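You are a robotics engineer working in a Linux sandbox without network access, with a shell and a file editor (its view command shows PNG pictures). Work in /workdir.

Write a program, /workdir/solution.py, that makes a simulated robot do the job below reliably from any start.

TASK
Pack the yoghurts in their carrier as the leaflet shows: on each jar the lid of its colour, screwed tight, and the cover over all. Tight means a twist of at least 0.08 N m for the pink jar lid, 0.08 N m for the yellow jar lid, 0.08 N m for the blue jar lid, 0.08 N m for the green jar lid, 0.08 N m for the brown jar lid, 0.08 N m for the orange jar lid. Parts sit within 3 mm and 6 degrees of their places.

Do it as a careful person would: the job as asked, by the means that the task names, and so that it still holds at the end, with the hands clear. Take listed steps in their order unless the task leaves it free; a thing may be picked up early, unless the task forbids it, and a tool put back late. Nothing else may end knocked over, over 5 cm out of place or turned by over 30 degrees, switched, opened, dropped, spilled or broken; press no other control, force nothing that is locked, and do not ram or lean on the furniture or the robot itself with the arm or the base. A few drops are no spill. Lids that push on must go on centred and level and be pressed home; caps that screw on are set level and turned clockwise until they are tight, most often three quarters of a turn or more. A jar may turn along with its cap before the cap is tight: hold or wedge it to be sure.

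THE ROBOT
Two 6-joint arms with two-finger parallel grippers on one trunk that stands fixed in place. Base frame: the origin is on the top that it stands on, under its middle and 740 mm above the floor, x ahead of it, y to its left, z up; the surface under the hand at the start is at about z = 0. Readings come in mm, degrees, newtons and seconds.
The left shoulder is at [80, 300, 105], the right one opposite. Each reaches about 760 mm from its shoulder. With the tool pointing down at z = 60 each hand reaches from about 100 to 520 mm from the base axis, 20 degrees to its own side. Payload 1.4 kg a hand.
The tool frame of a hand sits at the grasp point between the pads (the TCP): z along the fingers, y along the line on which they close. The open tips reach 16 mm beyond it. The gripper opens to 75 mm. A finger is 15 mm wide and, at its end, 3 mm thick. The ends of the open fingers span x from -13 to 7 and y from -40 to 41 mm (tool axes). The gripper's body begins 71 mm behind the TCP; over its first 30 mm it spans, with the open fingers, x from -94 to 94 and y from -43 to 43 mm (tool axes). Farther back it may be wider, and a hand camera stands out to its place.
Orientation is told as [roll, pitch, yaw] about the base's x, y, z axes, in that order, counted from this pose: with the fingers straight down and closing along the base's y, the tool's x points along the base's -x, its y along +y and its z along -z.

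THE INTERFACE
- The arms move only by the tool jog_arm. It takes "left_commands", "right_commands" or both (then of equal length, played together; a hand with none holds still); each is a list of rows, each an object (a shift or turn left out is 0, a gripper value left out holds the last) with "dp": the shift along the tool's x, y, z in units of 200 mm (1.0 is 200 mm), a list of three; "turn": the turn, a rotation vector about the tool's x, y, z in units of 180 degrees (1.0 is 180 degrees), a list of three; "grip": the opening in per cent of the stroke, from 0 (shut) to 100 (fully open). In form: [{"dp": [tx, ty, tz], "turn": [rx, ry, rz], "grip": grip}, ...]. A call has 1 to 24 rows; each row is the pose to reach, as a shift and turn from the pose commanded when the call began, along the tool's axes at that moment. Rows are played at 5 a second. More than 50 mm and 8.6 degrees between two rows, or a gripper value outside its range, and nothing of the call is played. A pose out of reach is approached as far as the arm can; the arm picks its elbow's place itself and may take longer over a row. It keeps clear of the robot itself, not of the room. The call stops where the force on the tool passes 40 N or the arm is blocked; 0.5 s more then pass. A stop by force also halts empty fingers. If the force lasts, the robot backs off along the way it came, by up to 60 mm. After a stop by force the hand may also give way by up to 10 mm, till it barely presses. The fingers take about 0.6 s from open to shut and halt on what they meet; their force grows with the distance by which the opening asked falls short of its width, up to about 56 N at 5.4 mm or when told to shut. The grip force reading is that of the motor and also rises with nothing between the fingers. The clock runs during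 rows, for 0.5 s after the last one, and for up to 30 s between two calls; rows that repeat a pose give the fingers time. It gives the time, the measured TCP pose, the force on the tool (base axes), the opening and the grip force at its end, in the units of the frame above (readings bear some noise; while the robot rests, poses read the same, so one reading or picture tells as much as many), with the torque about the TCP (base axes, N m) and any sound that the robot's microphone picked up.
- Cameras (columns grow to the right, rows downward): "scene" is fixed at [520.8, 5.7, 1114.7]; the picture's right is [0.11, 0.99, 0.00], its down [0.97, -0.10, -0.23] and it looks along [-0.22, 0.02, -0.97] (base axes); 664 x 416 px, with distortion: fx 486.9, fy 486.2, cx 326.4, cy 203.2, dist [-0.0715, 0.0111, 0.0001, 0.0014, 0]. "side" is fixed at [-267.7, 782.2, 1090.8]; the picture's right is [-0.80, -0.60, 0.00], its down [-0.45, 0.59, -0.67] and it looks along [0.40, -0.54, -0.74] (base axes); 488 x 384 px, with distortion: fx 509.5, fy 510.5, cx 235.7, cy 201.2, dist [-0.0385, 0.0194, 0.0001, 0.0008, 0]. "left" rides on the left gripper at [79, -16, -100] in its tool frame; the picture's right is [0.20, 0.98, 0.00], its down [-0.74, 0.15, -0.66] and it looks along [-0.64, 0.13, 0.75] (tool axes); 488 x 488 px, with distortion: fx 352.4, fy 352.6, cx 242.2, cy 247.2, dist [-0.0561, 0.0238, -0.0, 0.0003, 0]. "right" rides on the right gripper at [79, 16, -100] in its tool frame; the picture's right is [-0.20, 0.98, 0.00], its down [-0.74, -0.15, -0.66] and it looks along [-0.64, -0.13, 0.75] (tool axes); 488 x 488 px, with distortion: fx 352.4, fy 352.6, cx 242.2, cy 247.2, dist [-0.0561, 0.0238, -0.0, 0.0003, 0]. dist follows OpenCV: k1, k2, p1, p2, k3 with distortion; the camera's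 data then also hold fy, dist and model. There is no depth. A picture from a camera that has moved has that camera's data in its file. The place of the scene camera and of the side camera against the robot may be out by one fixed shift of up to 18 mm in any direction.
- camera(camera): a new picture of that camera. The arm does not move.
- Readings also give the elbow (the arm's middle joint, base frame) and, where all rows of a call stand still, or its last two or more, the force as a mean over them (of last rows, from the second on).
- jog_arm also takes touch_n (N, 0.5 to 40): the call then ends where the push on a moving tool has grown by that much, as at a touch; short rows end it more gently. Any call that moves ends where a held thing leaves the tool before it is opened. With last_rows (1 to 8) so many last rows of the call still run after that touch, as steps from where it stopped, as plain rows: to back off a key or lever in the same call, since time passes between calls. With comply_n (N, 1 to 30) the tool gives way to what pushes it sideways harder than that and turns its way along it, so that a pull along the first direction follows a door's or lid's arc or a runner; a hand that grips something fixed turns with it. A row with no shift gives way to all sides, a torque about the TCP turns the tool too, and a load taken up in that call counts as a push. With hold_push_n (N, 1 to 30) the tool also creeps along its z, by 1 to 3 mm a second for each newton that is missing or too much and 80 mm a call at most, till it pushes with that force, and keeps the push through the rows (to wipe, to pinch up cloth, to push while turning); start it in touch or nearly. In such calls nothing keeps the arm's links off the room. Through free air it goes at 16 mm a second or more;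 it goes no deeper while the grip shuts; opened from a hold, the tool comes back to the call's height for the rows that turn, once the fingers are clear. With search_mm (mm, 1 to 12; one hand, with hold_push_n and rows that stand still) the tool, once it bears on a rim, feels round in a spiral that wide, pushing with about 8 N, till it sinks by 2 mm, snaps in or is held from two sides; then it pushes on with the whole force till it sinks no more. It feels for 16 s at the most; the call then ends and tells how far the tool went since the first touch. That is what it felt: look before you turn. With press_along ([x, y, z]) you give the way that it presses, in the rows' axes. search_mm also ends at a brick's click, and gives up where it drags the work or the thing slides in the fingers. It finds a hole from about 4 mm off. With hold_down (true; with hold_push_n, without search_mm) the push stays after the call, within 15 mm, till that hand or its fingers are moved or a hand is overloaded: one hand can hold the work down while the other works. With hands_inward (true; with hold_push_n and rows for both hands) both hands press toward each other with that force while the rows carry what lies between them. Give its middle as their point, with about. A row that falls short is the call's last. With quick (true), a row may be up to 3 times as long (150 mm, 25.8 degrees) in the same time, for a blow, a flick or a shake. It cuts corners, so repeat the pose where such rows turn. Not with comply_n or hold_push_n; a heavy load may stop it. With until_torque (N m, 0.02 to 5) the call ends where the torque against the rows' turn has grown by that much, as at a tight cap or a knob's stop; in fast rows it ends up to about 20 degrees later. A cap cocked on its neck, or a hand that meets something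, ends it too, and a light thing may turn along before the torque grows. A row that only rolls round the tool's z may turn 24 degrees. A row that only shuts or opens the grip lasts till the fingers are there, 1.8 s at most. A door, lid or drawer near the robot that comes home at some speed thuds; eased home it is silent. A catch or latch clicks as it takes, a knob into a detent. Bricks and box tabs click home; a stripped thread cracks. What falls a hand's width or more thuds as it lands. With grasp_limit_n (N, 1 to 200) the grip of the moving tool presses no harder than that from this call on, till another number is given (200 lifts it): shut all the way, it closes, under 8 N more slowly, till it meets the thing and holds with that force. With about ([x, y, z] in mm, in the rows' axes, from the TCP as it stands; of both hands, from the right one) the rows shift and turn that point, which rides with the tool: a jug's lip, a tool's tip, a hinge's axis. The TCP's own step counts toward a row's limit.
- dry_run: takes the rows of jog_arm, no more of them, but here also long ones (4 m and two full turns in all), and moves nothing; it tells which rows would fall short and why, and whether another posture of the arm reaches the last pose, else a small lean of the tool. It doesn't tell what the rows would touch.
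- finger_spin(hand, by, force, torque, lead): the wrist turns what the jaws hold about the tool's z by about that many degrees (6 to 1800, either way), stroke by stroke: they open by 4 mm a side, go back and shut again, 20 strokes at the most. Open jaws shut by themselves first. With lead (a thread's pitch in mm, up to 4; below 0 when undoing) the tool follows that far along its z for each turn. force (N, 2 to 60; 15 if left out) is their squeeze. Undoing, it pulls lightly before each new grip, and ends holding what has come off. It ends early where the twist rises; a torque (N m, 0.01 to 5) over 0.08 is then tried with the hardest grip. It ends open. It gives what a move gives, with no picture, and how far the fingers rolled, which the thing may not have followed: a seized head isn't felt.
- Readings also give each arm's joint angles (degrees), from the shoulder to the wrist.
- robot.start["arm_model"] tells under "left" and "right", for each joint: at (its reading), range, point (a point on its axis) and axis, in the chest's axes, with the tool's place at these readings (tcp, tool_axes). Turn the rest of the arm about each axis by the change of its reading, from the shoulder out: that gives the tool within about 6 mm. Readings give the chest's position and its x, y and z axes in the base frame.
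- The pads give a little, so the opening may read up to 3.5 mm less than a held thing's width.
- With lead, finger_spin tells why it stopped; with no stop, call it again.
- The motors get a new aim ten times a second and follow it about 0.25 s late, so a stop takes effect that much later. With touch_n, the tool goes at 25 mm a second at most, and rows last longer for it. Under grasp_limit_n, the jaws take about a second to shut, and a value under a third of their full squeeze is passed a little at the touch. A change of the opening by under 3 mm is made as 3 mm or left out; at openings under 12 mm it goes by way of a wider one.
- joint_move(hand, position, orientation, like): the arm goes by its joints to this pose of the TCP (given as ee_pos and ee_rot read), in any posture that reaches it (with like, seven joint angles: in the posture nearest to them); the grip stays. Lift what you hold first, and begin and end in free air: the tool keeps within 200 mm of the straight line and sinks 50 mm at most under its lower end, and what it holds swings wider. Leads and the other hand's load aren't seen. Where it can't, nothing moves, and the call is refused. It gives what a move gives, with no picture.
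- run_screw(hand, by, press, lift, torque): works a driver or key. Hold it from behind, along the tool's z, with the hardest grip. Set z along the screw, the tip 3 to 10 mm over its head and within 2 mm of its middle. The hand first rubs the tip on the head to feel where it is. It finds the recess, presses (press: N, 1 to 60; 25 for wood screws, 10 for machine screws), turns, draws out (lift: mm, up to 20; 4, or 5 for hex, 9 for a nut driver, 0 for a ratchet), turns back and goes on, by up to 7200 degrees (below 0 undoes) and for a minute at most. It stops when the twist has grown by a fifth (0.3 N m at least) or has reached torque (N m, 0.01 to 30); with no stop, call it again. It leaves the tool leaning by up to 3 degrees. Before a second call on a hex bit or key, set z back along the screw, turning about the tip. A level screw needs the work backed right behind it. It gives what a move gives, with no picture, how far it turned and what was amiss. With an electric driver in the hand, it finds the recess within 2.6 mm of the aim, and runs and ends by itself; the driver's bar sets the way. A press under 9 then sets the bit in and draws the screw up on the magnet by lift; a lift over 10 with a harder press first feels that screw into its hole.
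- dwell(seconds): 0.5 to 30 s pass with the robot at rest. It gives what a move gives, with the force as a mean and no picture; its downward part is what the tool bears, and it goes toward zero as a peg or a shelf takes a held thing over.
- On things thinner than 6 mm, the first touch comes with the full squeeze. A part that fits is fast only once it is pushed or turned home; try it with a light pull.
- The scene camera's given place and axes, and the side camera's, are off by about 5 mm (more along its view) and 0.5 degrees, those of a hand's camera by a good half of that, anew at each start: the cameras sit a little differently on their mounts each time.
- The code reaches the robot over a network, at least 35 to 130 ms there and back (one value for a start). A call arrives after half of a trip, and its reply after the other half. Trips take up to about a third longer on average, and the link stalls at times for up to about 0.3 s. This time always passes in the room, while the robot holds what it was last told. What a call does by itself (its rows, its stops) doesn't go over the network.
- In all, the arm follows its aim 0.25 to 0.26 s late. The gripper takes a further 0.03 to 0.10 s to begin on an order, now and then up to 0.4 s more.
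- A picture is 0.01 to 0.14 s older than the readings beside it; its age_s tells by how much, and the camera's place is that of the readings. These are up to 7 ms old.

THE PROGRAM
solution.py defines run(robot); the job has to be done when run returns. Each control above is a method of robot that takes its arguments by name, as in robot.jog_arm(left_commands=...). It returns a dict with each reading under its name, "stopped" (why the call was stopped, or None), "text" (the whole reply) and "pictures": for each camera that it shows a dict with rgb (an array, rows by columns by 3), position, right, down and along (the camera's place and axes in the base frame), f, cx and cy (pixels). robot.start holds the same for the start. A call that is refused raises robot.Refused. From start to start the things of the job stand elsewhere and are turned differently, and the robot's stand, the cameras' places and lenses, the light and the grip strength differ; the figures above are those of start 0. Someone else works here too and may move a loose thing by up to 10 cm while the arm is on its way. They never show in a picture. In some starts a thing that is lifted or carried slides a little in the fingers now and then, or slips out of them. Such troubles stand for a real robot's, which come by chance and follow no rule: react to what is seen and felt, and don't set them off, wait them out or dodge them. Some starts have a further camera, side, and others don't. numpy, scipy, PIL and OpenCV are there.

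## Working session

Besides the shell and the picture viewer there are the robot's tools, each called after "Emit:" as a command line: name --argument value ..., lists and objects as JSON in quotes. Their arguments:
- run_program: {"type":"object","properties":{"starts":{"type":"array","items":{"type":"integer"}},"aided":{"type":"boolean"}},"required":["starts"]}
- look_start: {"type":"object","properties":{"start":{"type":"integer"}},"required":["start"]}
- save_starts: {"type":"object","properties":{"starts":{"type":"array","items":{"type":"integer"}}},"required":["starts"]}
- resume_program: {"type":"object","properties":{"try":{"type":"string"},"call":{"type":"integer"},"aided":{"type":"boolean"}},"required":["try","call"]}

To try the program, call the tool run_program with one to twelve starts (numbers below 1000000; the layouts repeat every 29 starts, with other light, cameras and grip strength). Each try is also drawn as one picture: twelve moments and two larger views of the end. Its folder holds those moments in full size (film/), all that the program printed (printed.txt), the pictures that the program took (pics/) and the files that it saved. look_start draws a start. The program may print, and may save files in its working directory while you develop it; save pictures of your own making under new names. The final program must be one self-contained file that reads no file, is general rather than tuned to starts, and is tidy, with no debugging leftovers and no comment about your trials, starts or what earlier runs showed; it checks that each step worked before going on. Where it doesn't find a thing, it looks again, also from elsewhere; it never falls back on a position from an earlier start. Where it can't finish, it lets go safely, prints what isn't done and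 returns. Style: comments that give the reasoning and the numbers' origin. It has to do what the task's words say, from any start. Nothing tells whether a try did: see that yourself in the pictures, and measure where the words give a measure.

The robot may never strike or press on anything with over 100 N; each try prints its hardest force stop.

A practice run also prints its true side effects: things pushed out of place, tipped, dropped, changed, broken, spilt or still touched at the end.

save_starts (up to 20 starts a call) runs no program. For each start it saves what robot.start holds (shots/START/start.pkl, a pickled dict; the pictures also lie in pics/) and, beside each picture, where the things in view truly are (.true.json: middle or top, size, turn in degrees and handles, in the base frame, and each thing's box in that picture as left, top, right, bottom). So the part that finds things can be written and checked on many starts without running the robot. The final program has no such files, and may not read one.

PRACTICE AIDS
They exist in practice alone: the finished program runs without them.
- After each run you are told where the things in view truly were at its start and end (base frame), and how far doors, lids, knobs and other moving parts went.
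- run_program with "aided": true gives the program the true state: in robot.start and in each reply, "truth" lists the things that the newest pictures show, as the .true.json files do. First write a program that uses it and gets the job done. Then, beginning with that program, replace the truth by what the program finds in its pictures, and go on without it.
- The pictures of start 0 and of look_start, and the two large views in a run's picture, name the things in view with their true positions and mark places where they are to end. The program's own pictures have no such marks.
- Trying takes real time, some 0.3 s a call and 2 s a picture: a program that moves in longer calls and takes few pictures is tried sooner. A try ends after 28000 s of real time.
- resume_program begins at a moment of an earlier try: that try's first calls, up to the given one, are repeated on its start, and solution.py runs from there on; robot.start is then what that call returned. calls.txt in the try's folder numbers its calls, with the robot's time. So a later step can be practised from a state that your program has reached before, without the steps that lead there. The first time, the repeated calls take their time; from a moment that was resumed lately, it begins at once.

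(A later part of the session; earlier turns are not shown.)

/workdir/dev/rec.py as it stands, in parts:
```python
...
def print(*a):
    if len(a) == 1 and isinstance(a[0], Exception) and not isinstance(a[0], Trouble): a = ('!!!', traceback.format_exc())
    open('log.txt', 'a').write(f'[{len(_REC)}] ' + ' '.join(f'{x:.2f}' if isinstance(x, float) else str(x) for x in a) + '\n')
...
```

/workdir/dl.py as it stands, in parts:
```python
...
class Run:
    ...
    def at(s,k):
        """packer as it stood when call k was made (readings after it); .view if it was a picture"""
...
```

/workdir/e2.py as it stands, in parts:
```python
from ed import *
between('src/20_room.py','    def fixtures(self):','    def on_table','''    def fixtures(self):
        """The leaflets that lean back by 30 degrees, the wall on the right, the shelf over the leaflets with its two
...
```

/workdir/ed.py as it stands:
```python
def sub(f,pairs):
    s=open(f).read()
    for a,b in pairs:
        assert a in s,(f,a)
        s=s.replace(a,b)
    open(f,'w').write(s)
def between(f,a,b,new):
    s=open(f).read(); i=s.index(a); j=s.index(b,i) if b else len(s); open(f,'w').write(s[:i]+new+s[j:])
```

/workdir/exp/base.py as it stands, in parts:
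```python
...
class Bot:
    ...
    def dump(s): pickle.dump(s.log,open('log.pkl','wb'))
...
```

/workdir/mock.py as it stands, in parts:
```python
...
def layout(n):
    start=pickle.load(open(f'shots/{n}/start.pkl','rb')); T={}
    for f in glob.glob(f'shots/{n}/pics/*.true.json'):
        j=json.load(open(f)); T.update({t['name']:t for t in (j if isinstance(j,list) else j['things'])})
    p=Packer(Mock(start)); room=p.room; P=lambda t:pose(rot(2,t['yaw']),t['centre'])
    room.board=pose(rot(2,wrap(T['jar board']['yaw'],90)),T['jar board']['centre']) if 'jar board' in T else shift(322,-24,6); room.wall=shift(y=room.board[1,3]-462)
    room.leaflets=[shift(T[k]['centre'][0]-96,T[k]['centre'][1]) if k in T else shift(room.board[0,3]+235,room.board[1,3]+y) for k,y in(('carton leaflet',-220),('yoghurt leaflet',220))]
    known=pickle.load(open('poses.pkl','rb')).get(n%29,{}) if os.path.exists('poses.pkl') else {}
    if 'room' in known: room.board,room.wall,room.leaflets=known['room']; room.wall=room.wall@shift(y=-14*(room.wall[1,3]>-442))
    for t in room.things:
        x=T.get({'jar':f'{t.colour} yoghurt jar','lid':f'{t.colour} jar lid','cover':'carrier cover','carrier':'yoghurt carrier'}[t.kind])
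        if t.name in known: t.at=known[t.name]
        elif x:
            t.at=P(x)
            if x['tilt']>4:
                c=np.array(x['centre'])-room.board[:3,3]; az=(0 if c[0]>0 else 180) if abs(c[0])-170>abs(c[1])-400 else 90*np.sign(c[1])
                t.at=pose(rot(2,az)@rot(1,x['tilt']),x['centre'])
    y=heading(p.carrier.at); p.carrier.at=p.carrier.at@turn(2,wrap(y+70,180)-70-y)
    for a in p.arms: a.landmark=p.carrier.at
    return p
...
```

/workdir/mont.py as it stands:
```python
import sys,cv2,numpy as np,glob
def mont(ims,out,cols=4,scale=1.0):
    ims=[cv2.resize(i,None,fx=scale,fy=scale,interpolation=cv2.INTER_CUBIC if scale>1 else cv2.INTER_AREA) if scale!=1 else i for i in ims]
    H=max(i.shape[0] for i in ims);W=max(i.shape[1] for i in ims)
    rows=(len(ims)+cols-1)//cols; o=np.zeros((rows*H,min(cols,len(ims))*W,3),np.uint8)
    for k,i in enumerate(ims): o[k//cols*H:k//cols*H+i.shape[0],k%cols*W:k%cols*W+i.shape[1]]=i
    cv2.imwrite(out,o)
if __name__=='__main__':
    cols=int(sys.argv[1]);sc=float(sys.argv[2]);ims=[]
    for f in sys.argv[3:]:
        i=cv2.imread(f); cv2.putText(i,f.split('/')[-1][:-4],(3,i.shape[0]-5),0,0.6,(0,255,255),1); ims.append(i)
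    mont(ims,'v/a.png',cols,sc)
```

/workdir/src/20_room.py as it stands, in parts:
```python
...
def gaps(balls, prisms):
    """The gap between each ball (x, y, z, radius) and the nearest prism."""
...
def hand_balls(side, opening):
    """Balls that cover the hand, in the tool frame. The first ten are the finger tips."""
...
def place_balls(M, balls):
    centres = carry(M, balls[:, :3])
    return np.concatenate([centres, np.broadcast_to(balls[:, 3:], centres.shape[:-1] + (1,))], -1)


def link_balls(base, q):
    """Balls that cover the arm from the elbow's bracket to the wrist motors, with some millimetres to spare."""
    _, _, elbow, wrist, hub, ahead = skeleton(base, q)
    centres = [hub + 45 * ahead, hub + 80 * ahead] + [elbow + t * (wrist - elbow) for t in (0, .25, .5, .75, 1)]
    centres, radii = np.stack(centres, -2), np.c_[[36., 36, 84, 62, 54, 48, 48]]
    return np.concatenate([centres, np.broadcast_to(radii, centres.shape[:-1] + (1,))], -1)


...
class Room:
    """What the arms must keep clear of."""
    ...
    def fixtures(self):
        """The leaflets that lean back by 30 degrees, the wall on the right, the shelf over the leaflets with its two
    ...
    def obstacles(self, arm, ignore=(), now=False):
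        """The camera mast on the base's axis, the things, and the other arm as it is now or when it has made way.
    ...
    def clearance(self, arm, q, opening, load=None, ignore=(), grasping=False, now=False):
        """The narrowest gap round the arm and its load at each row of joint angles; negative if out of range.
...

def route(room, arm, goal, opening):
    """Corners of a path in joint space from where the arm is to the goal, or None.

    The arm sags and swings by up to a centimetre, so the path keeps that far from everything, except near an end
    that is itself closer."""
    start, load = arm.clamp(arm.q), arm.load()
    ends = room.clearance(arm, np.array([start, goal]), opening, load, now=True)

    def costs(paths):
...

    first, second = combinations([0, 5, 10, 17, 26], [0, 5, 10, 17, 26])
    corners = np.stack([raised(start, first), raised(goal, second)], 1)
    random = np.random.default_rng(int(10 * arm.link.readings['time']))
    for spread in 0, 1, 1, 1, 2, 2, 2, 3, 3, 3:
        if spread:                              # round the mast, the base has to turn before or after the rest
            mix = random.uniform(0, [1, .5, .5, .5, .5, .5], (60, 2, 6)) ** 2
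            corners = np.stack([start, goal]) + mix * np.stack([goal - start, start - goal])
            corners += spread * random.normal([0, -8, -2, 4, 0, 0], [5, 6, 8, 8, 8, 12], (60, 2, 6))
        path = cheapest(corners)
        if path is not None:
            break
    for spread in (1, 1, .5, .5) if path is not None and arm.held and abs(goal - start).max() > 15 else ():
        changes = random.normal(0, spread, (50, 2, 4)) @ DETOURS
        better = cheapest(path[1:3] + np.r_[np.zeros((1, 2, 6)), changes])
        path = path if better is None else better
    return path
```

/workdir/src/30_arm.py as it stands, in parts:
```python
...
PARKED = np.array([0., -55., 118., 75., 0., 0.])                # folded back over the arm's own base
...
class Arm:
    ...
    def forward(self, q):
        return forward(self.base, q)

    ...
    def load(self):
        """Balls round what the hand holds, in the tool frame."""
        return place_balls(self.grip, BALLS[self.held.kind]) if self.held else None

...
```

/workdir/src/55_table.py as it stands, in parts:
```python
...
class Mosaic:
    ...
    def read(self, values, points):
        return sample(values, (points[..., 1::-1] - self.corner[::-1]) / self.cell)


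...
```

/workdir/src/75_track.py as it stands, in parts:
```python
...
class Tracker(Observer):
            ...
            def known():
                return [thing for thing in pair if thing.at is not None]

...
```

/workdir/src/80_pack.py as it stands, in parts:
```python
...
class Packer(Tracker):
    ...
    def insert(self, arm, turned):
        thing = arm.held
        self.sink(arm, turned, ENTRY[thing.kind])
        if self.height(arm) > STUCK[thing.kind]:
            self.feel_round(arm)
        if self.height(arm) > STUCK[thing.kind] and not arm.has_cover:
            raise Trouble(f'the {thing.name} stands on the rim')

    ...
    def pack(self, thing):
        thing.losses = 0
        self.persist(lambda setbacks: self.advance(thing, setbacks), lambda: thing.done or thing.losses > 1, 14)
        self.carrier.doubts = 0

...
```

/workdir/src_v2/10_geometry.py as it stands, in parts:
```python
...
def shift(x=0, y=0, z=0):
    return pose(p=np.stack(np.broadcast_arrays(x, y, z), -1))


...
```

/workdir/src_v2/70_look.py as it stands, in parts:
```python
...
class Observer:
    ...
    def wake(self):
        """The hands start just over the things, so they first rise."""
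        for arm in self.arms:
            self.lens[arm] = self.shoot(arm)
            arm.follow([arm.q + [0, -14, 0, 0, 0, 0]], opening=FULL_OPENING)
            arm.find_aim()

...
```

```bash
cd /workdir && python3 - <<'E'
from ed import *
sub('mock.py',[("; room.wall=shift(y=room.board[1,3]-462)","; room.right_edge=-484. if n%29 in (22,23,24) else -434."),
("room.board,room.wall,room.leaflets=known['room']; room.wall=room.wall@shift(y=-14*(room.wall[1,3]>-442))","room.board,_,room.leaflets=known['room']")])
E
(OMP_NUM_THREADS=1 timeout 570 python3 mock.py 22 28 0 1 2 3 4 5 6 7 8 9 10 11 12 > /tmp/mock1.txt 2>&1 &) ; OMP_NUM_THREADS=1 timeout 560 python3 mock.py 23 24 13 14 15 16 17 18 19 20 21 25 26 27 > /tmp/mock2.txt 2>&1; sleep 12; cat /tmp/mock1.txt /tmp/mock2.txt | cut -c1-600
```

```text
22 pi:l30 ye:r15 bl:r45 gr:r15 br:l15 or:r105~15>(252,-205,t90)r60 pi:r40 ye:r50>(315,-318,t0)r20 bl:r10>(165,-130,t0)r20 gr:r20 br:r50>(290,-268,t0)r20 or:r10 C:l36 | 27s
28 pi:l15 ye:r45 bl:r45 gr:r45 br:l15 or:r75~15>(478,-155,t90)r60 pi:l30[he right arm has no free way]l30 ye:l20 bl:l40 gr:r40 br:r20 or:r10>(165,-130,t0)r20 C:l30 | 21s
0 pi:l15 ye:r15 bl:l30 gr:r45 br:r15 or:r0 pi:r40 ye:r30 bl:r20 gr:r40 br:r20 or:r10 C:l30 | 14s
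1 pi:l15 ye:r30 bl:l45 gr:r45 br:l15 or:r90~15>(315,-218,t90)r60 pi:l40 ye:r30 bl:r20 gr:r40 br:r40 or:l30 C:l30 | 19s
2 pi:l0 ye:r15 bl:r15 gr:r90~15>(302,-180,t90)r45 br:l45>(252,220,t0)l0 or:r15 pi:l40 ye:r20 bl:r50>(265,-192,t0)r20 gr:l30 br:r20 or:r0>(228,-205,t0)r10 C:l24 | 25s
3 pi:l15 ye:r45 bl:l45 gr:r45 br:l15 or:r0 pi:l40 ye:r0>(165,-68,t0)l20 bl:r20 gr:r50>(228,-142,t0)l30 br:r50>(278,-242,t0)r20 or:r10 C:l30 | 16s
4 pi:l0 ye:r90>(265,-218,t90)r60 bl:l15 gr:l45 br:l0 or:l119~12>(290,-205,t90)r60 pi:l20 ye:r40 bl:r16~12>(215,-180,t0)r20 gr:r30 br:r20 or:r10 C:l30 | 18s
5 pi:l0 ye:r45 bl:l15 gr:r15 br:l15 or:r60 pi:l20 ye:l10[ room to turn the yellow lid] bl:r30 gr:r50>(265,-105,t0)l10[o room to turn the green lid] br:r20 or:l30 C:l24 | 14s
6 pi:l0 ye:r30 bl:r15 gr:r45 br:l0 or:r45 pi:r40 ye:l20 bl:r40 gr:l20 br:r20 or:l30 C:l30 | 14s
7 pi:l0 ye:r60>(278,-130,t90)r60 bl:r15 gr:r45 br:l0 or:r15 pi:l30 ye:r20 bl:l20 gr:r30 br:r20 or:r10 C:l24 | 13s
8 pi:l15 ye:r75>(315,-280,t90)r60 bl:l45 gr:r45 br:l15 or:l30 pi:l20 ye:r26~6>(315,-155,t0)l20 bl:r20 gr:r40 br:r50>(228,208,t0)l10 or:l30 C:l24 | 21s
9 pi:l90~12>(328,82,t90)l60 ye:l45 bl:r45 gr:l45 br:l15 or:r45 pi:r0>(165,-55,t0)l40 ye:l40 bl:l40 gr:r40>(165,58,t0)l20 br:r40 or:r30 C:l30 | 25s
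10 pi:l15~15>(252,370,t0)l0 ye:r45 bl:l120>(352,-130,t90)r60 gr:r90>(290,-142,t90)r45 br:l0 or:r15 pi:l30 ye:r30 bl:r10>(428,-168,t0)r20 gr:r30 br:r40 or:l40 C:l24 | 26s
11 pi:l15 ye:r30 bl:l30 gr:r105~32>(252,-330,t90)r60 br:l105>(252,370,t90)l60 or:r0 pi:r50>(228,170,t0)l20 ye:l20 bl:r20 gr:r30 br:r50>(278,-168,t0)l20 or:r10 C:l30 | 29s
23 pi:l0 ye:r60>(240,-380,t90)r60 bl:l15 gr:r60 br:l15 or:r90~12>(240,-230,t90)r60 pi:r20 ye:l20 bl:r30 gr:r10[o room to turn the green lid] br:r40 or:r20 C:l24 | 24s
24 pi:l32~12>(252,320,t0)l15 ye:r15 bl:r15 gr:r15 br:r15 or:r75>(490,-192,t90)r60 pi:r30 ye:r50>(302,-218,t0)r20 bl:r20 green lid ? br:r20 or:r10 C:l36 | 16s
13 pi:l105>(252,245,t90)l45 ye:r45 bl:l30 gr:r30 br:l75>(252,245,t90)l60 or:r15 pi:r40 ye:r40 bl:r20 gr:r30 br:r20 or:r20 C:l30 | 16s
14 pi:l0 ye:l45 bl:r45 gr:r105~19>(265,-130,t90)r45 br:l0 or:r45 pi:r40 ye:r30 bl:r20 gr:r30 br:r20 or:r10 C:l30 | 17s
15 pi:l119~12>(278,320,t90)l60 ye:r90~15>(290,-255,t90)r60 bl:l30 gr:r45 br:l45>(252,370,t0)l15 or:r90>(490,-242,t90)r60 pi:l20 ye:r20>(302,-180,t0)l20 bl:r20 gr:r30 br:r20 or:r10 C:l30 | 25s
16 pi:l15 ye:r45 bl:r15 gr:r45 br:l105~15>(252,258,t90)l60 or:r75>(490,-192,t90)r60 pi:l50>(240,232,t0)l20 ye:r30 bl:r20 gr:r20 br:r20 or:r10 C:l30 | 18s
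17 pi:l0 ye:l45 bl:l30 gr:r45 br:l15 or:r60>(252,-318,t90)r60 pi:l10 ye:l40 bl:l40 gr:r30 br:r40 or:l40 C:l30 | 13s
18 pi:l15 ye:r75>(315,-280,t90)r60 bl:r45 gr:r90>(315,-280,t90)r60 br:l30>(252,232,t0)l15 or:r45 pi:r40 ye:r10>(165,20,t0)l20 bl:r20 gr:r20 br:r20 or:r10 C:l30 | 19s
19 pi:l90~19>(252,370,t90)l60 ye:r105>(290,-205,t90)r60 bl:r45 gr:r15 br:l15 or:r30 pi:r30 ye:r20>(215,-118,t0)l20 bl:r50>(265,-155,t0)r20 gr:r20 br:r20 or:r20 C:l30 | 22s
20 pi:l15 ye:r45 bl:r15 gr:r90>(365,-318,t90)r120>(278,208,t90)l60 br:l15 or:r90~15>(452,-155,t90)r60 pi:l40 ye:r30 bl:r20 gr:r20 br:r50>(290,-205,t0)r20 or:r10 C:l30 | 17s
21 pi:l0 ye:r45 bl:l30 gr:l45 br:l0 or:r45 pi:r40 ye:r20>(315,-142,t0)l20 bl:r20 gr:r40 br:r20 or:r0>(165,-130,t0)r20 C:l24 | 18s
25 pi:l75~30>(265,195,t90)l45 ye:r45 bl:l105>(265,195,t90)l45 gr:r75>(252,-42,t90)l60 br:l15 or:r15 pi:r40 ye:l30 bl:r10>(165,-5,t0)r30 gr:r30 br:r20 or:r20 C:l30 | 27s
26 pi:l15 ye:r45 bl:l45 gr:r90>(340,-155,t90)r60 br:l15 or:l30 pi:r40 ye:r0>(165,-68,t0)l20 bl:r20 gr:r20 br:r20 or:r10 C:l30 | 22s
27 pi:l0 ye:r45 bl:l15 gr:r15 br:l60~30>(265,195,t0)l15 or:r30 pi:r40 ye:l10 bl:r10>(165,-68,t0)l20 gr:r40 br:r30 or:l30 C:l30 | 25s
```

```bash
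cd /workdir && cat > /tmp/a.py <<'E'
import sys; sys.path.insert(0,'/workdir')
import mock
from mock import *
import dl
_route=dl.route
def rt(room,arm,goal,opening):
    p=_route(room,arm,goal,opening)
    if p is None:
        print('FAIL',arm.name,arm.q,goal,room.clearance(arm,np.array([arm.q,goal]),opening,now=True))
        print(room.clearance(arm,np.linspace(arm.q,goal,20),opening,now=True))
        ok=0
        for t in range(10):
            arm.link.readings['time']=t+.3; ok+=_route(room,arm,goal,opening) is not None
        print('ok',ok)
    return p
dl.route=rt
p=layout(28); p.wake()
for t in (*p.jars.values(),p.lids['pink']):
    p.link.robot.turned=0; p.pack(t)
E
python3 /tmp/a.py
cat > /tmp/b.py <<'E'
import sys; sys.path.insert(0,'/workdir')
from dl import *
import dl
# replay the moves to and from the park of recorded runs against the new room, with the base set back
for name in '022_start50','022_start55','022_start51':
    r=Run(name); n=f=0
    ks=[k for k,e in enumerate(r.rec) if e['control']=='jog_arm' and 'right_commands' in e['kw'] and e['state']['room'][0] is not None and ('approach' in e['tag'] or 'locate' in e['tag'])]
    for k in ks[::3]:
        p=r.at(k); a=p.arms[1]
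        if name[-2:]=='51': p.room.right_edge=-486
        if a.held or a.parked: continue
        n+=1
        if route(p.room,a,PARKED,70) is None: f+=1; print(name,k,a.q)
    print(name,n,f,flush=True)
E
timeout 500 python3 /tmp/b.py
```

```text
FAIL right [ 68.95  -3.07 127.19  24.78 -53.23 -52.92] [  0. -55. 118.  75.   0.   0.] [16.43 20.42]
[16.43  6.95  2.78 11.85 24.32 16.6  10.14  5.06  1.42 -0.71 -1.3  -0.32  2.23  6.33  3.19  0.57  1.69  6.49 14.45 20.42]
ok 5
022_start50 5 0
022_start55 5 0
022_start51 25 0
```

```bash
cd /workdir && cat > /tmp/a.py <<'E'
import sys; sys.path.insert(0,'/workdir')
import mock
from mock import *
import dl
_route=dl.route
def rt(room,arm,goal,opening):
    p=_route(room,arm,goal,opening)
    if p is None:
        s=arm.q
        for mid in (s+[-69,0,0,0,0,0], s+[-60,-8,-10,0,20,0], s+[-60,-10,-15,20,30,20]):
            q=np.r_[np.linspace(s,mid,10),np.linspace(mid,goal,10)]
            print(room.clearance(arm,q,opening,now=True))
            hb=place_balls(arm.forward(q),hand_balls(-1,opening)); lb=link_balls(arm.base,q)
            print(' hand fix',gaps(hb,room.fixtures()).min(1)); print(' hand obs',gaps(hb,room.obstacles(arm,now=True)).min(1)); print(' link fix',gaps(lb,room.fixtures()).min(1)); print(' link obs',gaps(lb,room.obstacles(arm,now=True)).min(1))
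        for t in range(10):
            arm.link.readings['time']=t+.3; print(_route(room,arm,goal,opening))
        sys.exit()
    return p
dl.route=rt
p=layout(28); p.wake()
for t in (*p.jars.values(),p.lids['pink']):
    p.link.robot.turned=0; p.pack(t)
E
python3 /tmp/a.py
```

```text
[16.43 -8.95  5.77 30.   13.27 30.   22.19 22.27 23.88  4.97  4.97 14.33 21.91 27.31 30.   30.   30.   30.   28.12 20.42]
 hand fix [30.   30.   30.   30.   30.   30.   30.   30.   30.    4.97  4.97 14.33 21.91 27.31 30.   30.   30.   30.   30.   30.  ]
 hand obs [16.43 -8.95  5.77 30.   13.27 30.   22.19 22.27 23.88 21.8  21.8  30.   30.   30.   30.   30.   30.   30.   30.   30.  ]
 link fix [30.   30.   30.   30.   30.   30.   30.   30.   30.   30.   30.   30.   30.   30.   30.   30.   30.   30.   28.12 24.87]
 link obs [30. 30. 30. 30. 30. 30. 30. 30. 30. 30. 30. 30. 30. 30. 30. 30. 30. 30. 30. 30.]
[16.43 -4.14  6.18 28.74 30.   30.   30.   30.   30.   30.   30.   30.   30.   30.   30.   30.   30.   26.74 24.36 20.42]
 hand fix [30. 30. 30. 30. 30. 30. 30. 30. 30. 30. 30. 30. 30. 30. 30. 30. 30. 30. 30. 30.]
 hand obs [16.43 -4.14  6.18 28.74 30.   30.   30.   30.   30.   30.   30.   30.   30.   30.   30.   30.   30.   30.   30.   30.  ]
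 link fix [30.   30.   30.   30.   30.   30.   30.   30.   30.   30.   30.   30.   30.   30.   30.   30.   30.   26.74 24.36 24.87]
 link obs [30. 30. 30. 30. 30. 30. 30. 30. 30. 30. 30. 30. 30. 30. 30. 30. 30. 30. 30. 30.]
[16.43 -6.88  0.16 26.1  30.   30.   30.   30.   30.   30.   30.   30.   30.   30.   30.   30.   30.   26.14 24.19 20.42]
 hand fix [30. 30. 30. 30. 30. 30. 30. 30. 30. 30. 30. 30. 30. 30. 30. 30. 30. 30. 30. 30.]
 hand obs [16.43 -6.88  0.16 26.1  30.   30.   30.   30.   30.   30.   30.   30.   30.   30.   30.   30.   30.   30.   30.   30.  ]
 link fix [30.   30.   30.   30.   30.   30.   30.   30.   30.   30.   30.   30.   30.   30.   30.   30.   30.   26.14 24.19 24.87]
 link obs [30. 30. 30. 30. 30. 30. 30. 30. 30. 30. 30. 30. 30. 30. 30. 30. 30. 30. 30. 30.]
None
None
[[ 68.95  -3.07 127.19  24.78 -53.23 -52.92]
 [ 16.92 -25.91  84.09  27.72 -48.24 -24.19]
 [ -6.02 -65.68  88.41  72.95   2.12  17.  ]
 [  0.   -55.   118.    75.     0.     0.  ]]
[[ 68.95  -3.07 127.19  24.78 -53.23 -52.92]
 [ 62.02  -6.55  90.13  34.52 -43.37 -64.26]
 [ -7.97 -44.61 112.23  84.47 -28.94 -11.32]
 [  0.   -55.   118.    75.     0.     0.  ]]
None
None
[[ 68.95  -3.07 127.19  24.78 -53.23 -52.92]
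 [ 28.36 -25.29  81.57  41.62 -24.77 -76.12]
 [  6.88 -40.36 125.68  81.01   6.63 -19.13]
 [  0.   -55.   118.    75.     0.     0.  ]]
[[ 68.95  -3.07 127.19  24.78 -53.23 -52.92]
 [ 62.53  -1.65 102.48  35.16 -58.84 -61.75]
 [ -5.77 -45.35 112.9   59.04  18.76 -10.82]
 [  0.   -55.   118.    75.     0.     0.  ]]
[[ 68.95  -3.07 127.19  24.78 -53.23 -52.92]
 [ 65.67   9.44 102.43  37.88 -80.8  -30.73]
 [-12.06 -54.3   73.82  79.9   10.09 -25.25]
 [  0.   -55.   118.    75.     0.     0.  ]]
None
```

```bash
cd /workdir && grep -c "no free way" runs/01[5-9]*/log.txt runs/02*/log.txt | grep -v ":0"; cat > /tmp/a.py <<'E'
import sys; sys.path.insert(0,'/workdir')
import mock,copy
from mock import *
import dl
_route=dl.route; cases=[]; cnt=[0]
_cl=Room.clearance
def cl(*a,**k): cnt[0]+=1; return _cl(*a,**k)
Room.clearance=cl
def rt(room,arm,goal,opening):
    cnt[0]=0
    p=_route(room,arm,goal,opening)
    if cnt[0]>(3+4*bool(arm.held)):
        for a in room.arms: a.link.robot_=a.link.robot
        rb=arm.link.robot; arm.link.robot=None; del arm.link.robot_; pics=arm.link.readings.pop('pictures',None)
        cases.append(copy.deepcopy((room,arm,goal,opening))); arm.link.robot=rb
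    return p
dl.route=rt
for n in map(int,sys.argv[2:]):
    p=layout(n); p.wake()
    for t in (*p.jars.values(),*p.lids.values()):
        if t.at is None: continue
        p.link.robot.turned=0; p.pack(t)
pickle.dump(cases,open(sys.argv[1],'wb')); print(len(cases))
E
export OMP_NUM_THREADS=1; (timeout 500 python3 /tmp/a.py /tmp/c1.pkl 22 28 0 1 2 3 4 5 6 7 8 9 10 11 12 &) ; timeout 500 python3 /tmp/a.py /tmp/c2.pkl 23 24 13 14 15 16 17 18 19 20 21 25 26 27; sleep 15
```

```text
runs/016_start19/log.txt:2
runs/016_start25/log.txt:5
runs/016_start4/log.txt:2
runs/022_start53/log.txt:2
2
```

```bash
cd /workdir && ls -la /tmp/c?.pkl; grep -B3 -A3 "no free way" runs/022_start53/log.txt | cut -c1-200; cat > /tmp/b.py <<'E'
import sys; sys.path.insert(0,'/workdir')
from dl import *
import dl
cases=pickle.load(open('/tmp/c1.pkl','rb'))+pickle.load(open('/tmp/c2.pkl','rb'))
print(len(cases))
src=open('src/20_room.py').read(); src=src[src.index('def route('):]
V={'old':src,'new':src.replace('[0, -8, -2, 4, 0, 0], [5, 6, 8, 8, 8, 12]','[0, -6, -7, 5, 0, 0], [5, 6, 10, 8, 8, 12]')}
for n,s in V.items():
    ns=dict(dl.__dict__); exec(s,ns); t0=time.time(); out=[]
    for room,arm,goal,opening in cases:
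        ok=0
        for t in range(8):
            arm.link.readings['time']=t+.3; ok+=ns['route'](room,arm,goal,opening) is not None
        out.append(ok)
    print(n,out,round(time.time()-t0),flush=True)
E
OMP_NUM_THREADS=1 timeout 500 python3 /tmp/b.py
```

```text
-rw-r--r-- 1 agent agent 19193 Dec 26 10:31 /tmp/c2.pkl
[117] !! left hand out of reach, approached as far as the arm can: row 1 (row 1: the arm would meet the robot's body; short by 6.0 mm and 0.0 degrees)
[121] !! left hand out of reach, approached as far as the arm can: row 1 (row 1: the arm would meet the robot's body; short by 4.0 mm and 4.0 degrees)
[121] the left arm was stopped: a row fell short
[121] the left arm has no free way
[121] the left arm has no free way
[125] locate -> 1 views pink jar [258. 186.  50.] tilt 1 err [-2. -1.  0.] truetilt 0
[126] take left pitch -15 h 16 askew 0
[136] take -> w 49.8 pitch -16 h 14 grip [ 3.4 -0.3 13.9] pink jar [246. 184. 100.] tilt 3 err [-2. -2.  2.] truetilt 1Traceback (most recent call last):
  File "/tmp/b.py", line 4, in <module>
    cases=pickle.load(open('/tmp/c1.pkl','rb'))+pickle.load(open('/tmp/c2.pkl','rb'))
                      ~~~~^^^^^^^^^^^^^^^^^^^^
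FileNotFoundError: [Errno 2] No such file or directory: '/tmp/c1.pkl'
```

```bash
cd /workdir && awk -F'[][]' -v a=66 -v b=126 '$2>=a && $2<=b' runs/022_start53/log.txt | cut -c1-230; ls /tmp/c?.pkl; for s in 46 47 49 50 52 53 55 65; do echo == $s; grep -v "locate ->\|take \|look_at_work\|sink\|stroke\|pack \|set_down\|^   \|survey\|find \['cover'" runs/022_start$s/log.txt | cut -c1-170 | head -30; done
```

```text
[69] find ['cover', 'pink jar', 'yellow jar']
[75] survey -> 
[75] pack ==== pink jar real 355 cpu 59 mem 300
[80] locate -> 2 views pink jar [169. 271.  50.] tilt 18 err [1. 1. 7.] truetilt 19
[81] take left pitch 30 h 4 askew 19
[84] the pink jar is not where it was
[89] locate -> 2 views pink jar [169. 271.  48.] tilt 20 err [1. 1. 5.] truetilt 19
[95] locate -> 2 views pink jar [167. 266.  55.] tilt 20 err [-1. -4. 12.] truetilt 19
[96] take left pitch 45 h -10 askew 12
[107] track_held -> not seen
[107] take -> w 53.0 pitch 45 h -10 grip [ 7.9  0.  -6.3] pink jar [182. 297.  85.] tilt 18 err [-1. -2.  9.] truetilt 16
[107] set_down [252.5 195.   49.5] tilt 0
[110] track_held -> not seen
[116] !! left hand out of reach, approached as far as the arm can: row 4 (row 4: the arm would meet the robot's body; short by 8.0 mm and 0.0 degrees)
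[116] the left arm was stopped: a row fell short
[117] !! left hand out of reach, approached as far as the arm can: row 1 (row 1: the arm would meet the robot's body; short by 6.0 mm and 0.0 degrees)
[121] !! left hand out of reach, approached as far as the arm can: row 1 (row 1: the arm would meet the robot's body; short by 4.0 mm and 4.0 degrees)
[121] the left arm was stopped: a row fell short
[121] the left arm has no free way
[121] the left arm has no free way
[125] locate -> 1 views pink jar [258. 186.  50.] tilt 1 err [-2. -1.  0.] truetilt 0
[126] take left pitch -15 h 16 askew 0
/tmp/c1.pkl
/tmp/c2.pkl
== 46
[121] feel_round -> at [-1.  -1.1 17.9] tilt 0.5 yaw 0.2 F [-2.3, -3.0, -3.3]
[156] the yellow jar is not seen in its pocket
[250] the brown jar is not seen in its pocket
[270] track_held -> not seen
[273] track_held -> not seen
[294] track_held -> not seen
[313] the pink lid is not where it was
[646] feel_round -> at [ 1.9  0.7 -0.1] tilt 0.8 yaw 0.0 F [2.4, -2.2, -0.5]
[653] All is packed.
[653] END real 1884 cpu 154
== 47
[252] the brown jar is not where it was
[264] the brown jar is not where it was
[284] track_held -> not seen
[286] track_held -> not seen
[698] All is packed.
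[698] END real 1966 cpu 183
== 49
[287] track_held -> not seen
[453] feel_round -> at [-0.4  1.4  3.3] tilt 0.6 yaw 30.1 F [-3.1, -2.6, -0.5]
[607] the orange lid is not where it was
[686] All is packed.
[686] END real 1965 cpu 146
== 50
[421] the green lid is not where it was
[425] find ['green lid']
[608] All is packed.
[608] END real 1764 cpu 120
== 52
[146] the yellow jar is not seen in its pocket
[254] track_held -> not seen
[256] track_held -> not seen
[343] the yellow lid is not where it was
[592] feel_round -> at [-0.6  0.4  2.2] tilt 2.4 yaw -0.0 F [-0.6, 1.4, -1.2]
[593] the cover is not down on the carrier
[612] All is packed.
[612] END real 1827 cpu 133
== 53
[84] the pink jar is not where it was
[107] track_held -> not seen
[110] track_held -> not seen
[116] !! left hand out of reach, approached as far as the arm can: row 4 (row 4: the arm would meet the robot's body; short by 8.0 mm and 0.0 degrees)
[116] the left arm was stopped: a row fell short
[117] !! left hand out of reach, approached as far as the arm can: row 1 (row 1: the arm would meet the robot's body; short by 6.0 mm and 0.0 degrees)
[121] !! left hand out of reach, approached as far as the arm can: row 1 (row 1: the arm would meet the robot's body; short by 4.0 mm and 4.0 degrees)
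[121] the left arm was stopped: a row fell short
[121] the left arm has no free way
[121] the left arm has no free way
[354] the yellow lid is not where it was
[552] the brown lid is not where it was
[557] find ['brown lid']
[671] All is packed.
[671] END real 1781 cpu 150
== 55
[75] find ['yellow jar']
[238] the brown jar is not where it was
[251] the brown jar is not where it was
[388] the yellow lid is not where it was
[687] All is packed.
[687] END real 1859 cpu 151
== 65
[76] the pink jar is not where it was
[89] the pink jar is not where it was
[141] track_held -> not seen
[143] track_held -> not seen
[299] the pink lid is not where it was
[309] find ['pink lid']
[652] All is packed.
[652] END real 1853 cpu 162
```

```bash
cd /workdir && OMP_NUM_THREADS=1 timeout 560 python3 /tmp/b.py
```

```text
9
old [8, 4, 8, 8, 8, 8, 7, 8, 8] 63
new [8, 8, 8, 8, 8, 8, 8, 8, 8] 38
```

```bash
cd /workdir && sed -i 's/\[0, -8, -2, 4, 0, 0\], \[5, 6, 8, 8, 8, 12\]/[0, -6, -7, 5, 0, 0], [5, 6, 10, 8, 8, 12]/' src/20_room.py && ls runs/*/log.txt | wc -l; for f in runs/0[12]*/log.txt; do grep -H -i "not in the hand\|left the tool\|leaves the\|slipped\|thud" $f | cut -c6-220; done
```

```text
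65
013_start0/log.txt:[1090] !! heard: thud
016_start19/log.txt:[99] !! stopped stopped in row 7 (left hand): the held thing left the tool; the commanded pose is now the measured one
016_start19/log.txt:[99] the left arm was stopped: stopped in row 7 (left hand): the held thing left the tool; the commanded pose is now the measured one
016_start19/log.txt:[103] the pink jar is not in the hand
016_start4/log.txt:[154] !! stopped stopped in row 4 (right hand): the held thing left the tool; the commanded pose is now the measured one
016_start4/log.txt:[154] the right arm was stopped: stopped in row 4 (right hand): the held thing left the tool; the commanded pose is now the measured one
019_start2/log.txt:[436] !! stopped stopped in row 1 (right hand): the held thing left the tool; the commanded pose is now the measured one
019_start2/log.txt:[436] the right arm was stopped: stopped in row 1 (right hand): the held thing left the tool; the commanded pose is now the measured one
019_start23/log.txt:[128] !! heard: thud
019_start23/log.txt:[128] !! stopped stopped in row 9 (left hand): the held thing left the tool; the commanded pose is now the measured one
019_start23/log.txt:[128] the left arm was stopped: stopped in row 9 (left hand): the held thing left the tool; the commanded pose is now the measured one
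019_start27/log.txt:[255] !! stopped stopped in row 4 (right hand): the held thing left the tool; the commanded pose is now the measured one
019_start27/log.txt:[255] the right arm was stopped: stopped in row 4 (right hand): the held thing left the tool; the commanded pose is now the measured one
019_start3/log.txt:[207] !! stopped stopped in row 4 (left hand): the held thing left the tool; the commanded pose is now the measured one
019_start3/log.txt:[207] the left arm was stopped: stopped in row 4 (left hand): the held thing left the tool; the commanded pose is now the measured one
019_start5/log.txt:[203] !! stopped stopped in row 4 (left hand): the held thing left the tool; the commanded pose is now the measured one
019_start5/log.txt:[203] the left arm was stopped: stopped in row 4 (left hand): the held thing left the tool; the commanded pose is now the measured one
021_start29/log.txt:[195] !! stopped stopped in row 4 (right hand): the held thing left the tool; the commanded pose is now the measured one
021_start29/log.txt:[195] the right arm was stopped: stopped in row 4 (right hand): the held thing left the tool; the commanded pose is now the measured one
021_start29/log.txt:[214] !! stopped stopped in row 4 (right hand): the held thing left the tool; the commanded pose is now the measured one
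021_start29/log.txt:[214] the right arm was stopped: stopped in row 4 (right hand): the held thing left the tool; the commanded pose is now the measured one
021_start35/log.txt:[89] !! stopped stopped in row 5 (left hand): the held thing left the tool; the commanded pose is now the measured one
021_start35/log.txt:[89] the left arm was stopped: stopped in row 5 (left hand): the held thing left the tool; the commanded pose is now the measured one
021_start39/log.txt:[306] !! stopped stopped in row 16 (right hand): the held thing left the tool; the commanded pose is now the measured one
021_start39/log.txt:[306] the right arm was stopped: stopped in row 16 (right hand): the held thing left the tool; the commanded pose is now the measured one
021_start39/log.txt:[718] !! stopped stopped in row 1 (right hand): the held thing left the tool; the commanded pose is now the measured one
021_start41/log.txt:[607] !! stopped stopped in row 5 (left hand): the held thing left the tool; the commanded pose is now the measured one
021_start41/log.txt:[607] the left arm was stopped: stopped in row 5 (left hand): the held thing left the tool; the commanded pose is now the measured one
021_start41/log.txt:[610] the cover is not in the hand
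022_start51/log.txt:[818] the brown lid is not in the hand
```

```bash
cd /workdir && cat src/40_view.py
```

```text
# ---------------------------------------------------------------- pictures

def told_eye(side):
    """The told pose of a hand camera in the tool frame (x right, y down, z along its view)."""
    return twist((78.6, -16.2, -99., -34.33, -27.98, 74.72) if side > 0 else (78.6, 16.3, -99.4, -29.49, -36.2, 96.87))


def sample(image, pixels):
    flat = np.clip(pixels.reshape(-1, 2), -1, 4000).astype(np.float32)
    count = len(flat)
    flat = np.resize(flat, (count // 1000 + 1, 1000, 2))        # remap takes no very long rows
    values = cv2.remap(image, flat, None, cv2.INTER_LINEAR, borderMode=cv2.BORDER_REPLICATE)
    return values.reshape((-1,) + image.shape[2:])[:count].reshape(pixels.shape[:-1] + image.shape[2:])


# Measured tints. Each spreads along a line, from its glossy to its shaded look.
TINTS = {'pink': ((.45, .22), (.68, .3)), 'yellow': ((.06, -.6), (.2, -1.5)), 'blue': ((-.16, .42), (-.47, .7)),
         'green': ((-.4, -.5), (-.7, -.72)), 'brown': ((.26, -.06), (.44, -.38)), 'orange': ((.42, -.55), (.66, -1.15)),
         'sheen': ((.33, -.17), (.45, -.5)), 'grey to wood': ((-.15, .18), (.21, -.3)),
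         'berry yoghurts': ((-.01, .28), (.19, .08)), 'green and yellow yoghurt': ((-.05, -.23), (.06, -.3)),
         'chocolate yoghurt': ((.15, -.1), (.24, -.22))}


def off_line(tints, start, end):
    x, y, (dx, dy) = tints[..., 0] - start[0], tints[..., 1] - start[1], (end[0] - start[0], end[1] - start[1])
    along = np.clip((x * dx + y * dy) / (dx * dx + dy * dy), 0, 1)
    return np.hypot(x - along * dx, y - along * dy)


class View:
    """One picture of a hand camera."""

    recent = collections.OrderedDict()          # images made from pictures; keeping all would fill the memory

    def __init__(self, arm, picture, blockers=()):
        self.arm, self.opening = arm, arm.width
        if arm.held and arm.held.kind == 'lid':
            self.opening += 6                   # its flanks show just in front of the fingers and must not be masked
        self.blockers = list(blockers)          # prisms round the parts of the robot that hide things from it
        self.rgb = picture['rgb']
        self.focal = np.array([picture['f'], picture.get('fy', picture['f'])])
        self.centre = np.array([picture['cx'], picture['cy']])
        self.distortion = np.asarray(picture.get('dist', np.zeros(5)), float)
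        told = pose(np.c_[picture['right'], picture['down'], picture['along']], picture['position'])
        self.q_read = inverse(arm.told_base, told @ inv(told_eye(arm.side)))
        self.update()

    def update(self):
        """Works out what depends on the arm's calibration."""
        self.eye = twist(self.arm.mount) @ told_eye(self.arm.side)
        self.tool = self.arm.forward(self.q_read + self.arm.offsets)
        self.at = self.tool @ self.eye
        self.stamp, self.colours = object(), None

    def pixels(self, points):
        """Where points given in the camera's frame show in the picture."""
        xy = points[..., :2] / np.maximum(points[..., 2:], 1)
        x, y = xy[..., 0], xy[..., 1]
        k1, k2, p1, p2 = self.distortion[:4]
        r2 = np.minimum(x * x + y * y, 2)       # beyond the picture's corners the polynomial means nothing
        k = 1 + k1 * r2 + k2 * r2 * r2
        bent = np.stack([x * k + 2 * p1 * x * y + p2 * (r2 + 2 * x * x),
                         y * k + p1 * (r2 + 2 * y * y) + 2 * p2 * x * y], -1)
        return np.where(points[..., 2:] > 1, bent * self.focal + self.centre, -1000.)

    def project(self, points):
        return self.pixels((points - self.at[:3, 3]) @ self.at[:3, :3])

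    def rays(self, pixels):
        K = np.array([[self.focal[0], 0, self.centre[0]], [0, self.focal[1], self.centre[1]], [0, 0, 1]])
        xy = cv2.undistortPoints(np.reshape(pixels, (-1, 1, 2)).astype(float), K, self.distortion)[:, 0]
        return np.c_[xy, np.ones(len(xy))] @ self.at[:3, :3].T

    def on_level(self, pixels, z):
        """The points at height z that show at these pixels."""
        rays = self.rays(pixels)
        return self.at[:3, 3] + rays * ((z - self.at[2, 3]) / np.minimum(rays[:, 2], -1e-3))[:, None]

    def cached(self, key, make):
        key = self.stamp, key
        View.recent[key] = image = View.recent.pop(key) if key in View.recent else make()
        if len(View.recent) > 45:
            View.recent.popitem(last=False)
        return image

    def hand_mask(self):
        """1 where the picture shows the room, 0 on the fingers, their rail and the picture's rim."""
        mask = np.zeros(self.rgb.shape[:2], np.uint8)
        mask[2:-2, 2:-2] = 1
        parts = [np.array([(x, sign * (self.opening / 2 + y), z) for z, least, thickness in pair
                           for x in (least, FINGER_EDGE) for y in (0, thickness)])
                 for sign in (-1, 1) for pair in zip(FINGER[:-1], FINGER[1:])]
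        parts.append(np.array(combinations((-94, 9), (-62, 62), (-70, -100))).T)
        for corners in parts:
            seen = self.pixels(carry(inv(self.eye), corners))
            hull = cv2.convexHull(np.round(seen).astype(np.int32))
            cv2.fillConvexPoly(mask, hull, 0)
            cv2.polylines(mask, [hull], True, 0, 5 if self.arm.mount.any() else 24)
        return mask.astype(np.float32)

    @property
    def free(self):
        return self.cached('free', self.hand_mask)

    @property
    def smooth(self):
        return self.cached('smooth', lambda: cv2.GaussianBlur(self.rgb.astype(np.float32), (0, 0), .7))

    @property
    def lightness(self):
        """High on white things only, whatever the exposure: the log of the weakest colour."""
        return self.cached('lightness', lambda: np.log(self.smooth.min(2) + 20))

    @property
    def tint(self):
        """The logs of red and of blue over green: zero on white, and much the same in light and shade."""
        def make():
            logs = np.log(self.smooth + 4) - self.arm.white
            return (logs[..., ::2] - logs[..., 1:2]).astype(np.float32)
        return self.cached('tint', make)

    @property
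    def blueness(self):
        return self.cached('blueness', lambda: self.tint[..., 1] - self.tint[..., 0])

    def likeness(self, pixels):
        """1 where the picture looks as it does at these pixels, in colour and lightness."""
        logs = self.cached('logs', lambda: np.log(self.smooth + 10))
        look = np.round(20 * np.median(sample(logs, pixels), 0)) / 20
        return self.cached(tuple(look), lambda: np.exp(-5 * ((logs - look) ** 2).sum(2)))

    def sort_colours(self):
        away = {key: off_line(self.tint, *ends) for key, ends in TINTS.items()}
        # Orange under a sheen has the tint of brown, but brown is darker than most of a picture.
        bright = np.log((self.smooth[..., 0] + 4) / np.float32(np.percentile(self.smooth[::4, ::4, 0] + 4, 75)))
        away['brown'] += .6 * np.maximum(bright + .2, 0)
        away['orange'] = np.minimum(away['orange'], away.pop('sheen') + .6 * np.maximum(-bright, 0))
        first = second = np.full_like(bright, np.inf)
        for values in away.values():
            first, second = np.minimum(first, values), np.minimum(second, np.maximum(first, values))
        for key in POCKETS:
            other = np.where(away[key] > first, first, second)
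            yield key, (255 * np.clip(1.8 * other / (other + away[key] + .01) - .45, 0, 1)).astype(np.uint8)

    def colour(self, name):
        """1 where the picture has the colour of this lid and label, falling to 0 toward any other known tint."""
        self.colours = self.colours or dict(self.sort_colours())
        return self.cached(name, lambda: self.colours[name] / np.float32(255))


def sweet_poses(arm, target, distances):
    """Tool poses from which the camera sees the target in the part of its picture that the fingers leave free."""
    target = np.asarray(target, float)
    outward = target - arm.base
    bearing, slant, spin, distance = combinations(np.arange(-180, 180, 20), (0, 12, 24, 36, 48, 60),
                                                  np.arange(-180, 180, 30), distances)
    ray = rot(2, np.degrees(np.arctan2(outward[1], outward[0])) + bearing) @ rot(1, -slant)
    R = ray @ rot(2, spin) @ DOWN @ rot(1, 21)  # that part lies 21 degrees off the tool's z
    camera = target + distance[:, None] * ray[..., 2]
    return pose(R, camera - R @ told_eye(arm.side)[:3, 3])


# ---------------------------------------------------------------- fitting a shape's edges to pictures

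class Edges:
    """Points on edges of a shape, in its own frame, with each edge's direction and a way toward the side on which
    the image is high. A step of less than `least` in the image counts as no edge.

    With `sharp`, any change of colour in the picture counts as a step as long as the image is high beside it."""

    def __init__(self, points, along, inward, image, least, weight=1., sharp=False):
        self.points, self.along, self.inward = points, along, inward
        self.image, self.least, self.weight, self.sharp = image, least, weight, sharp


def hidden(view, points, prisms):
    """Which points lie behind one of the prisms. Each line of sight is probed where it passes the prism."""
    way, length = unit(view.at[:3, 3] - points), norm(view.at[:3, 3] - points)
    result = np.zeros(len(points), bool)
    for prism in [*prisms, *view.blockers]:
        offset, size = prism.at[:3, 3] - points, norm(prism.half)
        along = (offset * way).sum(1)
        near = np.flatnonzero((norm(offset - along[:, None] * way) < size) & (along > -size) & ~result)
        if len(near):
            steps = np.clip(along[near, None] + np.linspace(-size, size, 19), 4, length[near, None])
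            result[near] = (prism.distance(points[near, None] + way[near, None] * steps[..., None]) < 1.5).any(1)
    return result


def seek_edges(view, at, edges, reach, prisms):
    """Looks across each edge for the steepest step within reach (pixels).

    Gives the points that can be seen, the pixels of their steps, the normals there, and which have a step."""
    points = carry(at, edges.points)
    pixels = view.project(points)
    along = unit(view.project(points + edges.along @ at[:3, :3].T) - pixels)
    normals = along[:, ::-1] * [1, -1]
    inward = view.project(points + edges.inward @ at[:3, :3].T) - pixels
    normals *= np.where((inward * normals).sum(1) < 0, -1, 1)[:, None]
    pitch = max(.5, reach / 8)
    offsets = np.arange(-round(reach / pitch) - 3, round(reach / pitch) + 4) * pitch
    across = pixels[:, None] + offsets[:, None] * normals[:, None]
    free = sample(view.free, across) > .99
    seen = free[:, abs(offsets) < 2.1].all(1) & ~hidden(view, points, prisms)
    profile = sample(edges.image, across)
    steps = profile[:, 4:] - profile[:, :-4]
    if edges.sharp:
        rgb = sample(view.smooth, across)
        inner = sample(edges.image, across[:, 4:] + normals[:, None])
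        steps = inner * norm(rgb[:, 4:] - rgb[:, :-4]) / (rgb.mean((1, 2)) + 20)[:, None]
    steps *= free[:, 4:] & free[:, :-4]
    offsets = offsets[2:-2]
    k = 1 + (steps * (1 - .4 * (offsets / reach) ** 2))[:, 1:-1].argmax(1)          # prefer the nearer of two steps
    before, peak, after = (steps[np.arange(len(k)), k + d] for d in (-1, 0, 1))
    offset = offsets[k] + pitch * np.clip(.5 * (before - after) / np.minimum(before - 2 * peak + after, -1e-6), -1, 1)
    return edges.points[seen], (pixels + offset[:, None] * normals)[seen], normals[seen], (peak > edges.least)[seen]


NUDGES = np.array([twist(x) for x in np.r_[np.zeros((1, 6)), .1 * np.eye(6)]])


def snap(at, views, outline, reaches, prior=None, prisms=()):
    """Moves a pose until the shape's edges lie on steps in the views, searching ever less far (reaches, in mm).

    outline(at, view) lists the shape's Edges; prior(poses) gives further residuals, in standard deviations. The
    last view is trusted; calibration leaves each of the others about 2 mm off against it.
    Returns the pose, and for each view how many edge points lie on a step and how many can be seen."""
    shifts = np.zeros((len(views), 3))
    stiffness = np.r_[[.004] * 6, [1 / 2 ** 2] * (shifts.size - 3), [1e6] * 3]
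    for reach in reaches:
        found = []
        for k, view in enumerate(views):
            own = at @ shift(*shifts[k])
            far = max(reach * view.focal[0] / max(norm(at[:3, 3] - view.at[:3, 3]), 60), 2)         # in pixels
            found += [(k, far, edges.weight, *seek_edges(view, own, edges, far, prisms))
                      for edges in outline(own, view) if len(edges.points)]
        for _ in range(3):
            near = at @ NUDGES
            parts = [] if prior is None else [(len(views) - 1, prior(near))]
            for k, far, weight, points, steps, normals, good in found:
                pixels = views[k].project(carry(near, points[good] + shifts[k]))
                miss = ((pixels - steps[good]) * normals[good]).sum(-1)
                # Errors along an edge are alike, so a point is trusted to 1.5 pixels only; far ones are outliers.
                parts.append((k, miss * weight / 1.5 / np.sqrt(1 + (miss[0] / (.25 * far)) ** 2)))
            curvature, gradient = np.diag(stiffness), stiffness * np.r_[np.zeros(6), shifts.ravel()]
            for k, rows in parts:
                slopes = np.zeros((len(stiffness), rows.shape[1]))
                slopes[:6] = (rows[1:] - rows[0]) / .1
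                slopes[6 + 3 * k:9 + 3 * k] = slopes[:3]
                curvature += slopes @ slopes.T
                gradient += slopes @ rows[0]
            step = -np.linalg.solve(curvature, gradient)
            at, shifts = at @ twist(step[:6]), shifts + step[6:].reshape(-1, 3)
    support = np.zeros((len(views), 2))
    for k, far, weight, points, steps, normals, good in found:
        miss = ((views[k].project(carry(at, points + shifts[k])) - steps) * normals).sum(-1)
        support[k] += weight * np.array([(good & (abs(miss) < .6 * far)).sum(), len(points)])
    return at, support


def staying_near(at, mm, degrees):
    """A prior for poses close to this one."""
    def residuals(poses):
        off = inv(at) @ poses
        return np.c_[off[:, :3, 3] / mm, np.degrees(off[:, (2, 0, 1), (1, 2, 0)]) / degrees]
    return residuals


def rectangle(half_x, half_y, z, spacing, middle=(0, 0)):
    """Points along a level rectangle's sides, with the outward normals there."""
    points, normals = [], []
    for normal in np.array([(1, 0), (-1, 0), (0, 1), (0, -1)]):
        half = abs(normal[::-1]) @ (half_x, half_y)
        for t in np.linspace(5 - half, half - 5, max(int(2 * half / spacing), 2)):
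            points.append((*(middle + normal * (half_x, half_y) + t * abs(normal[::-1])), z))
            normals.append((*normal, 0.))
    return np.array(points), np.array(normals)


UP = np.array([0., 0., 1.])
```

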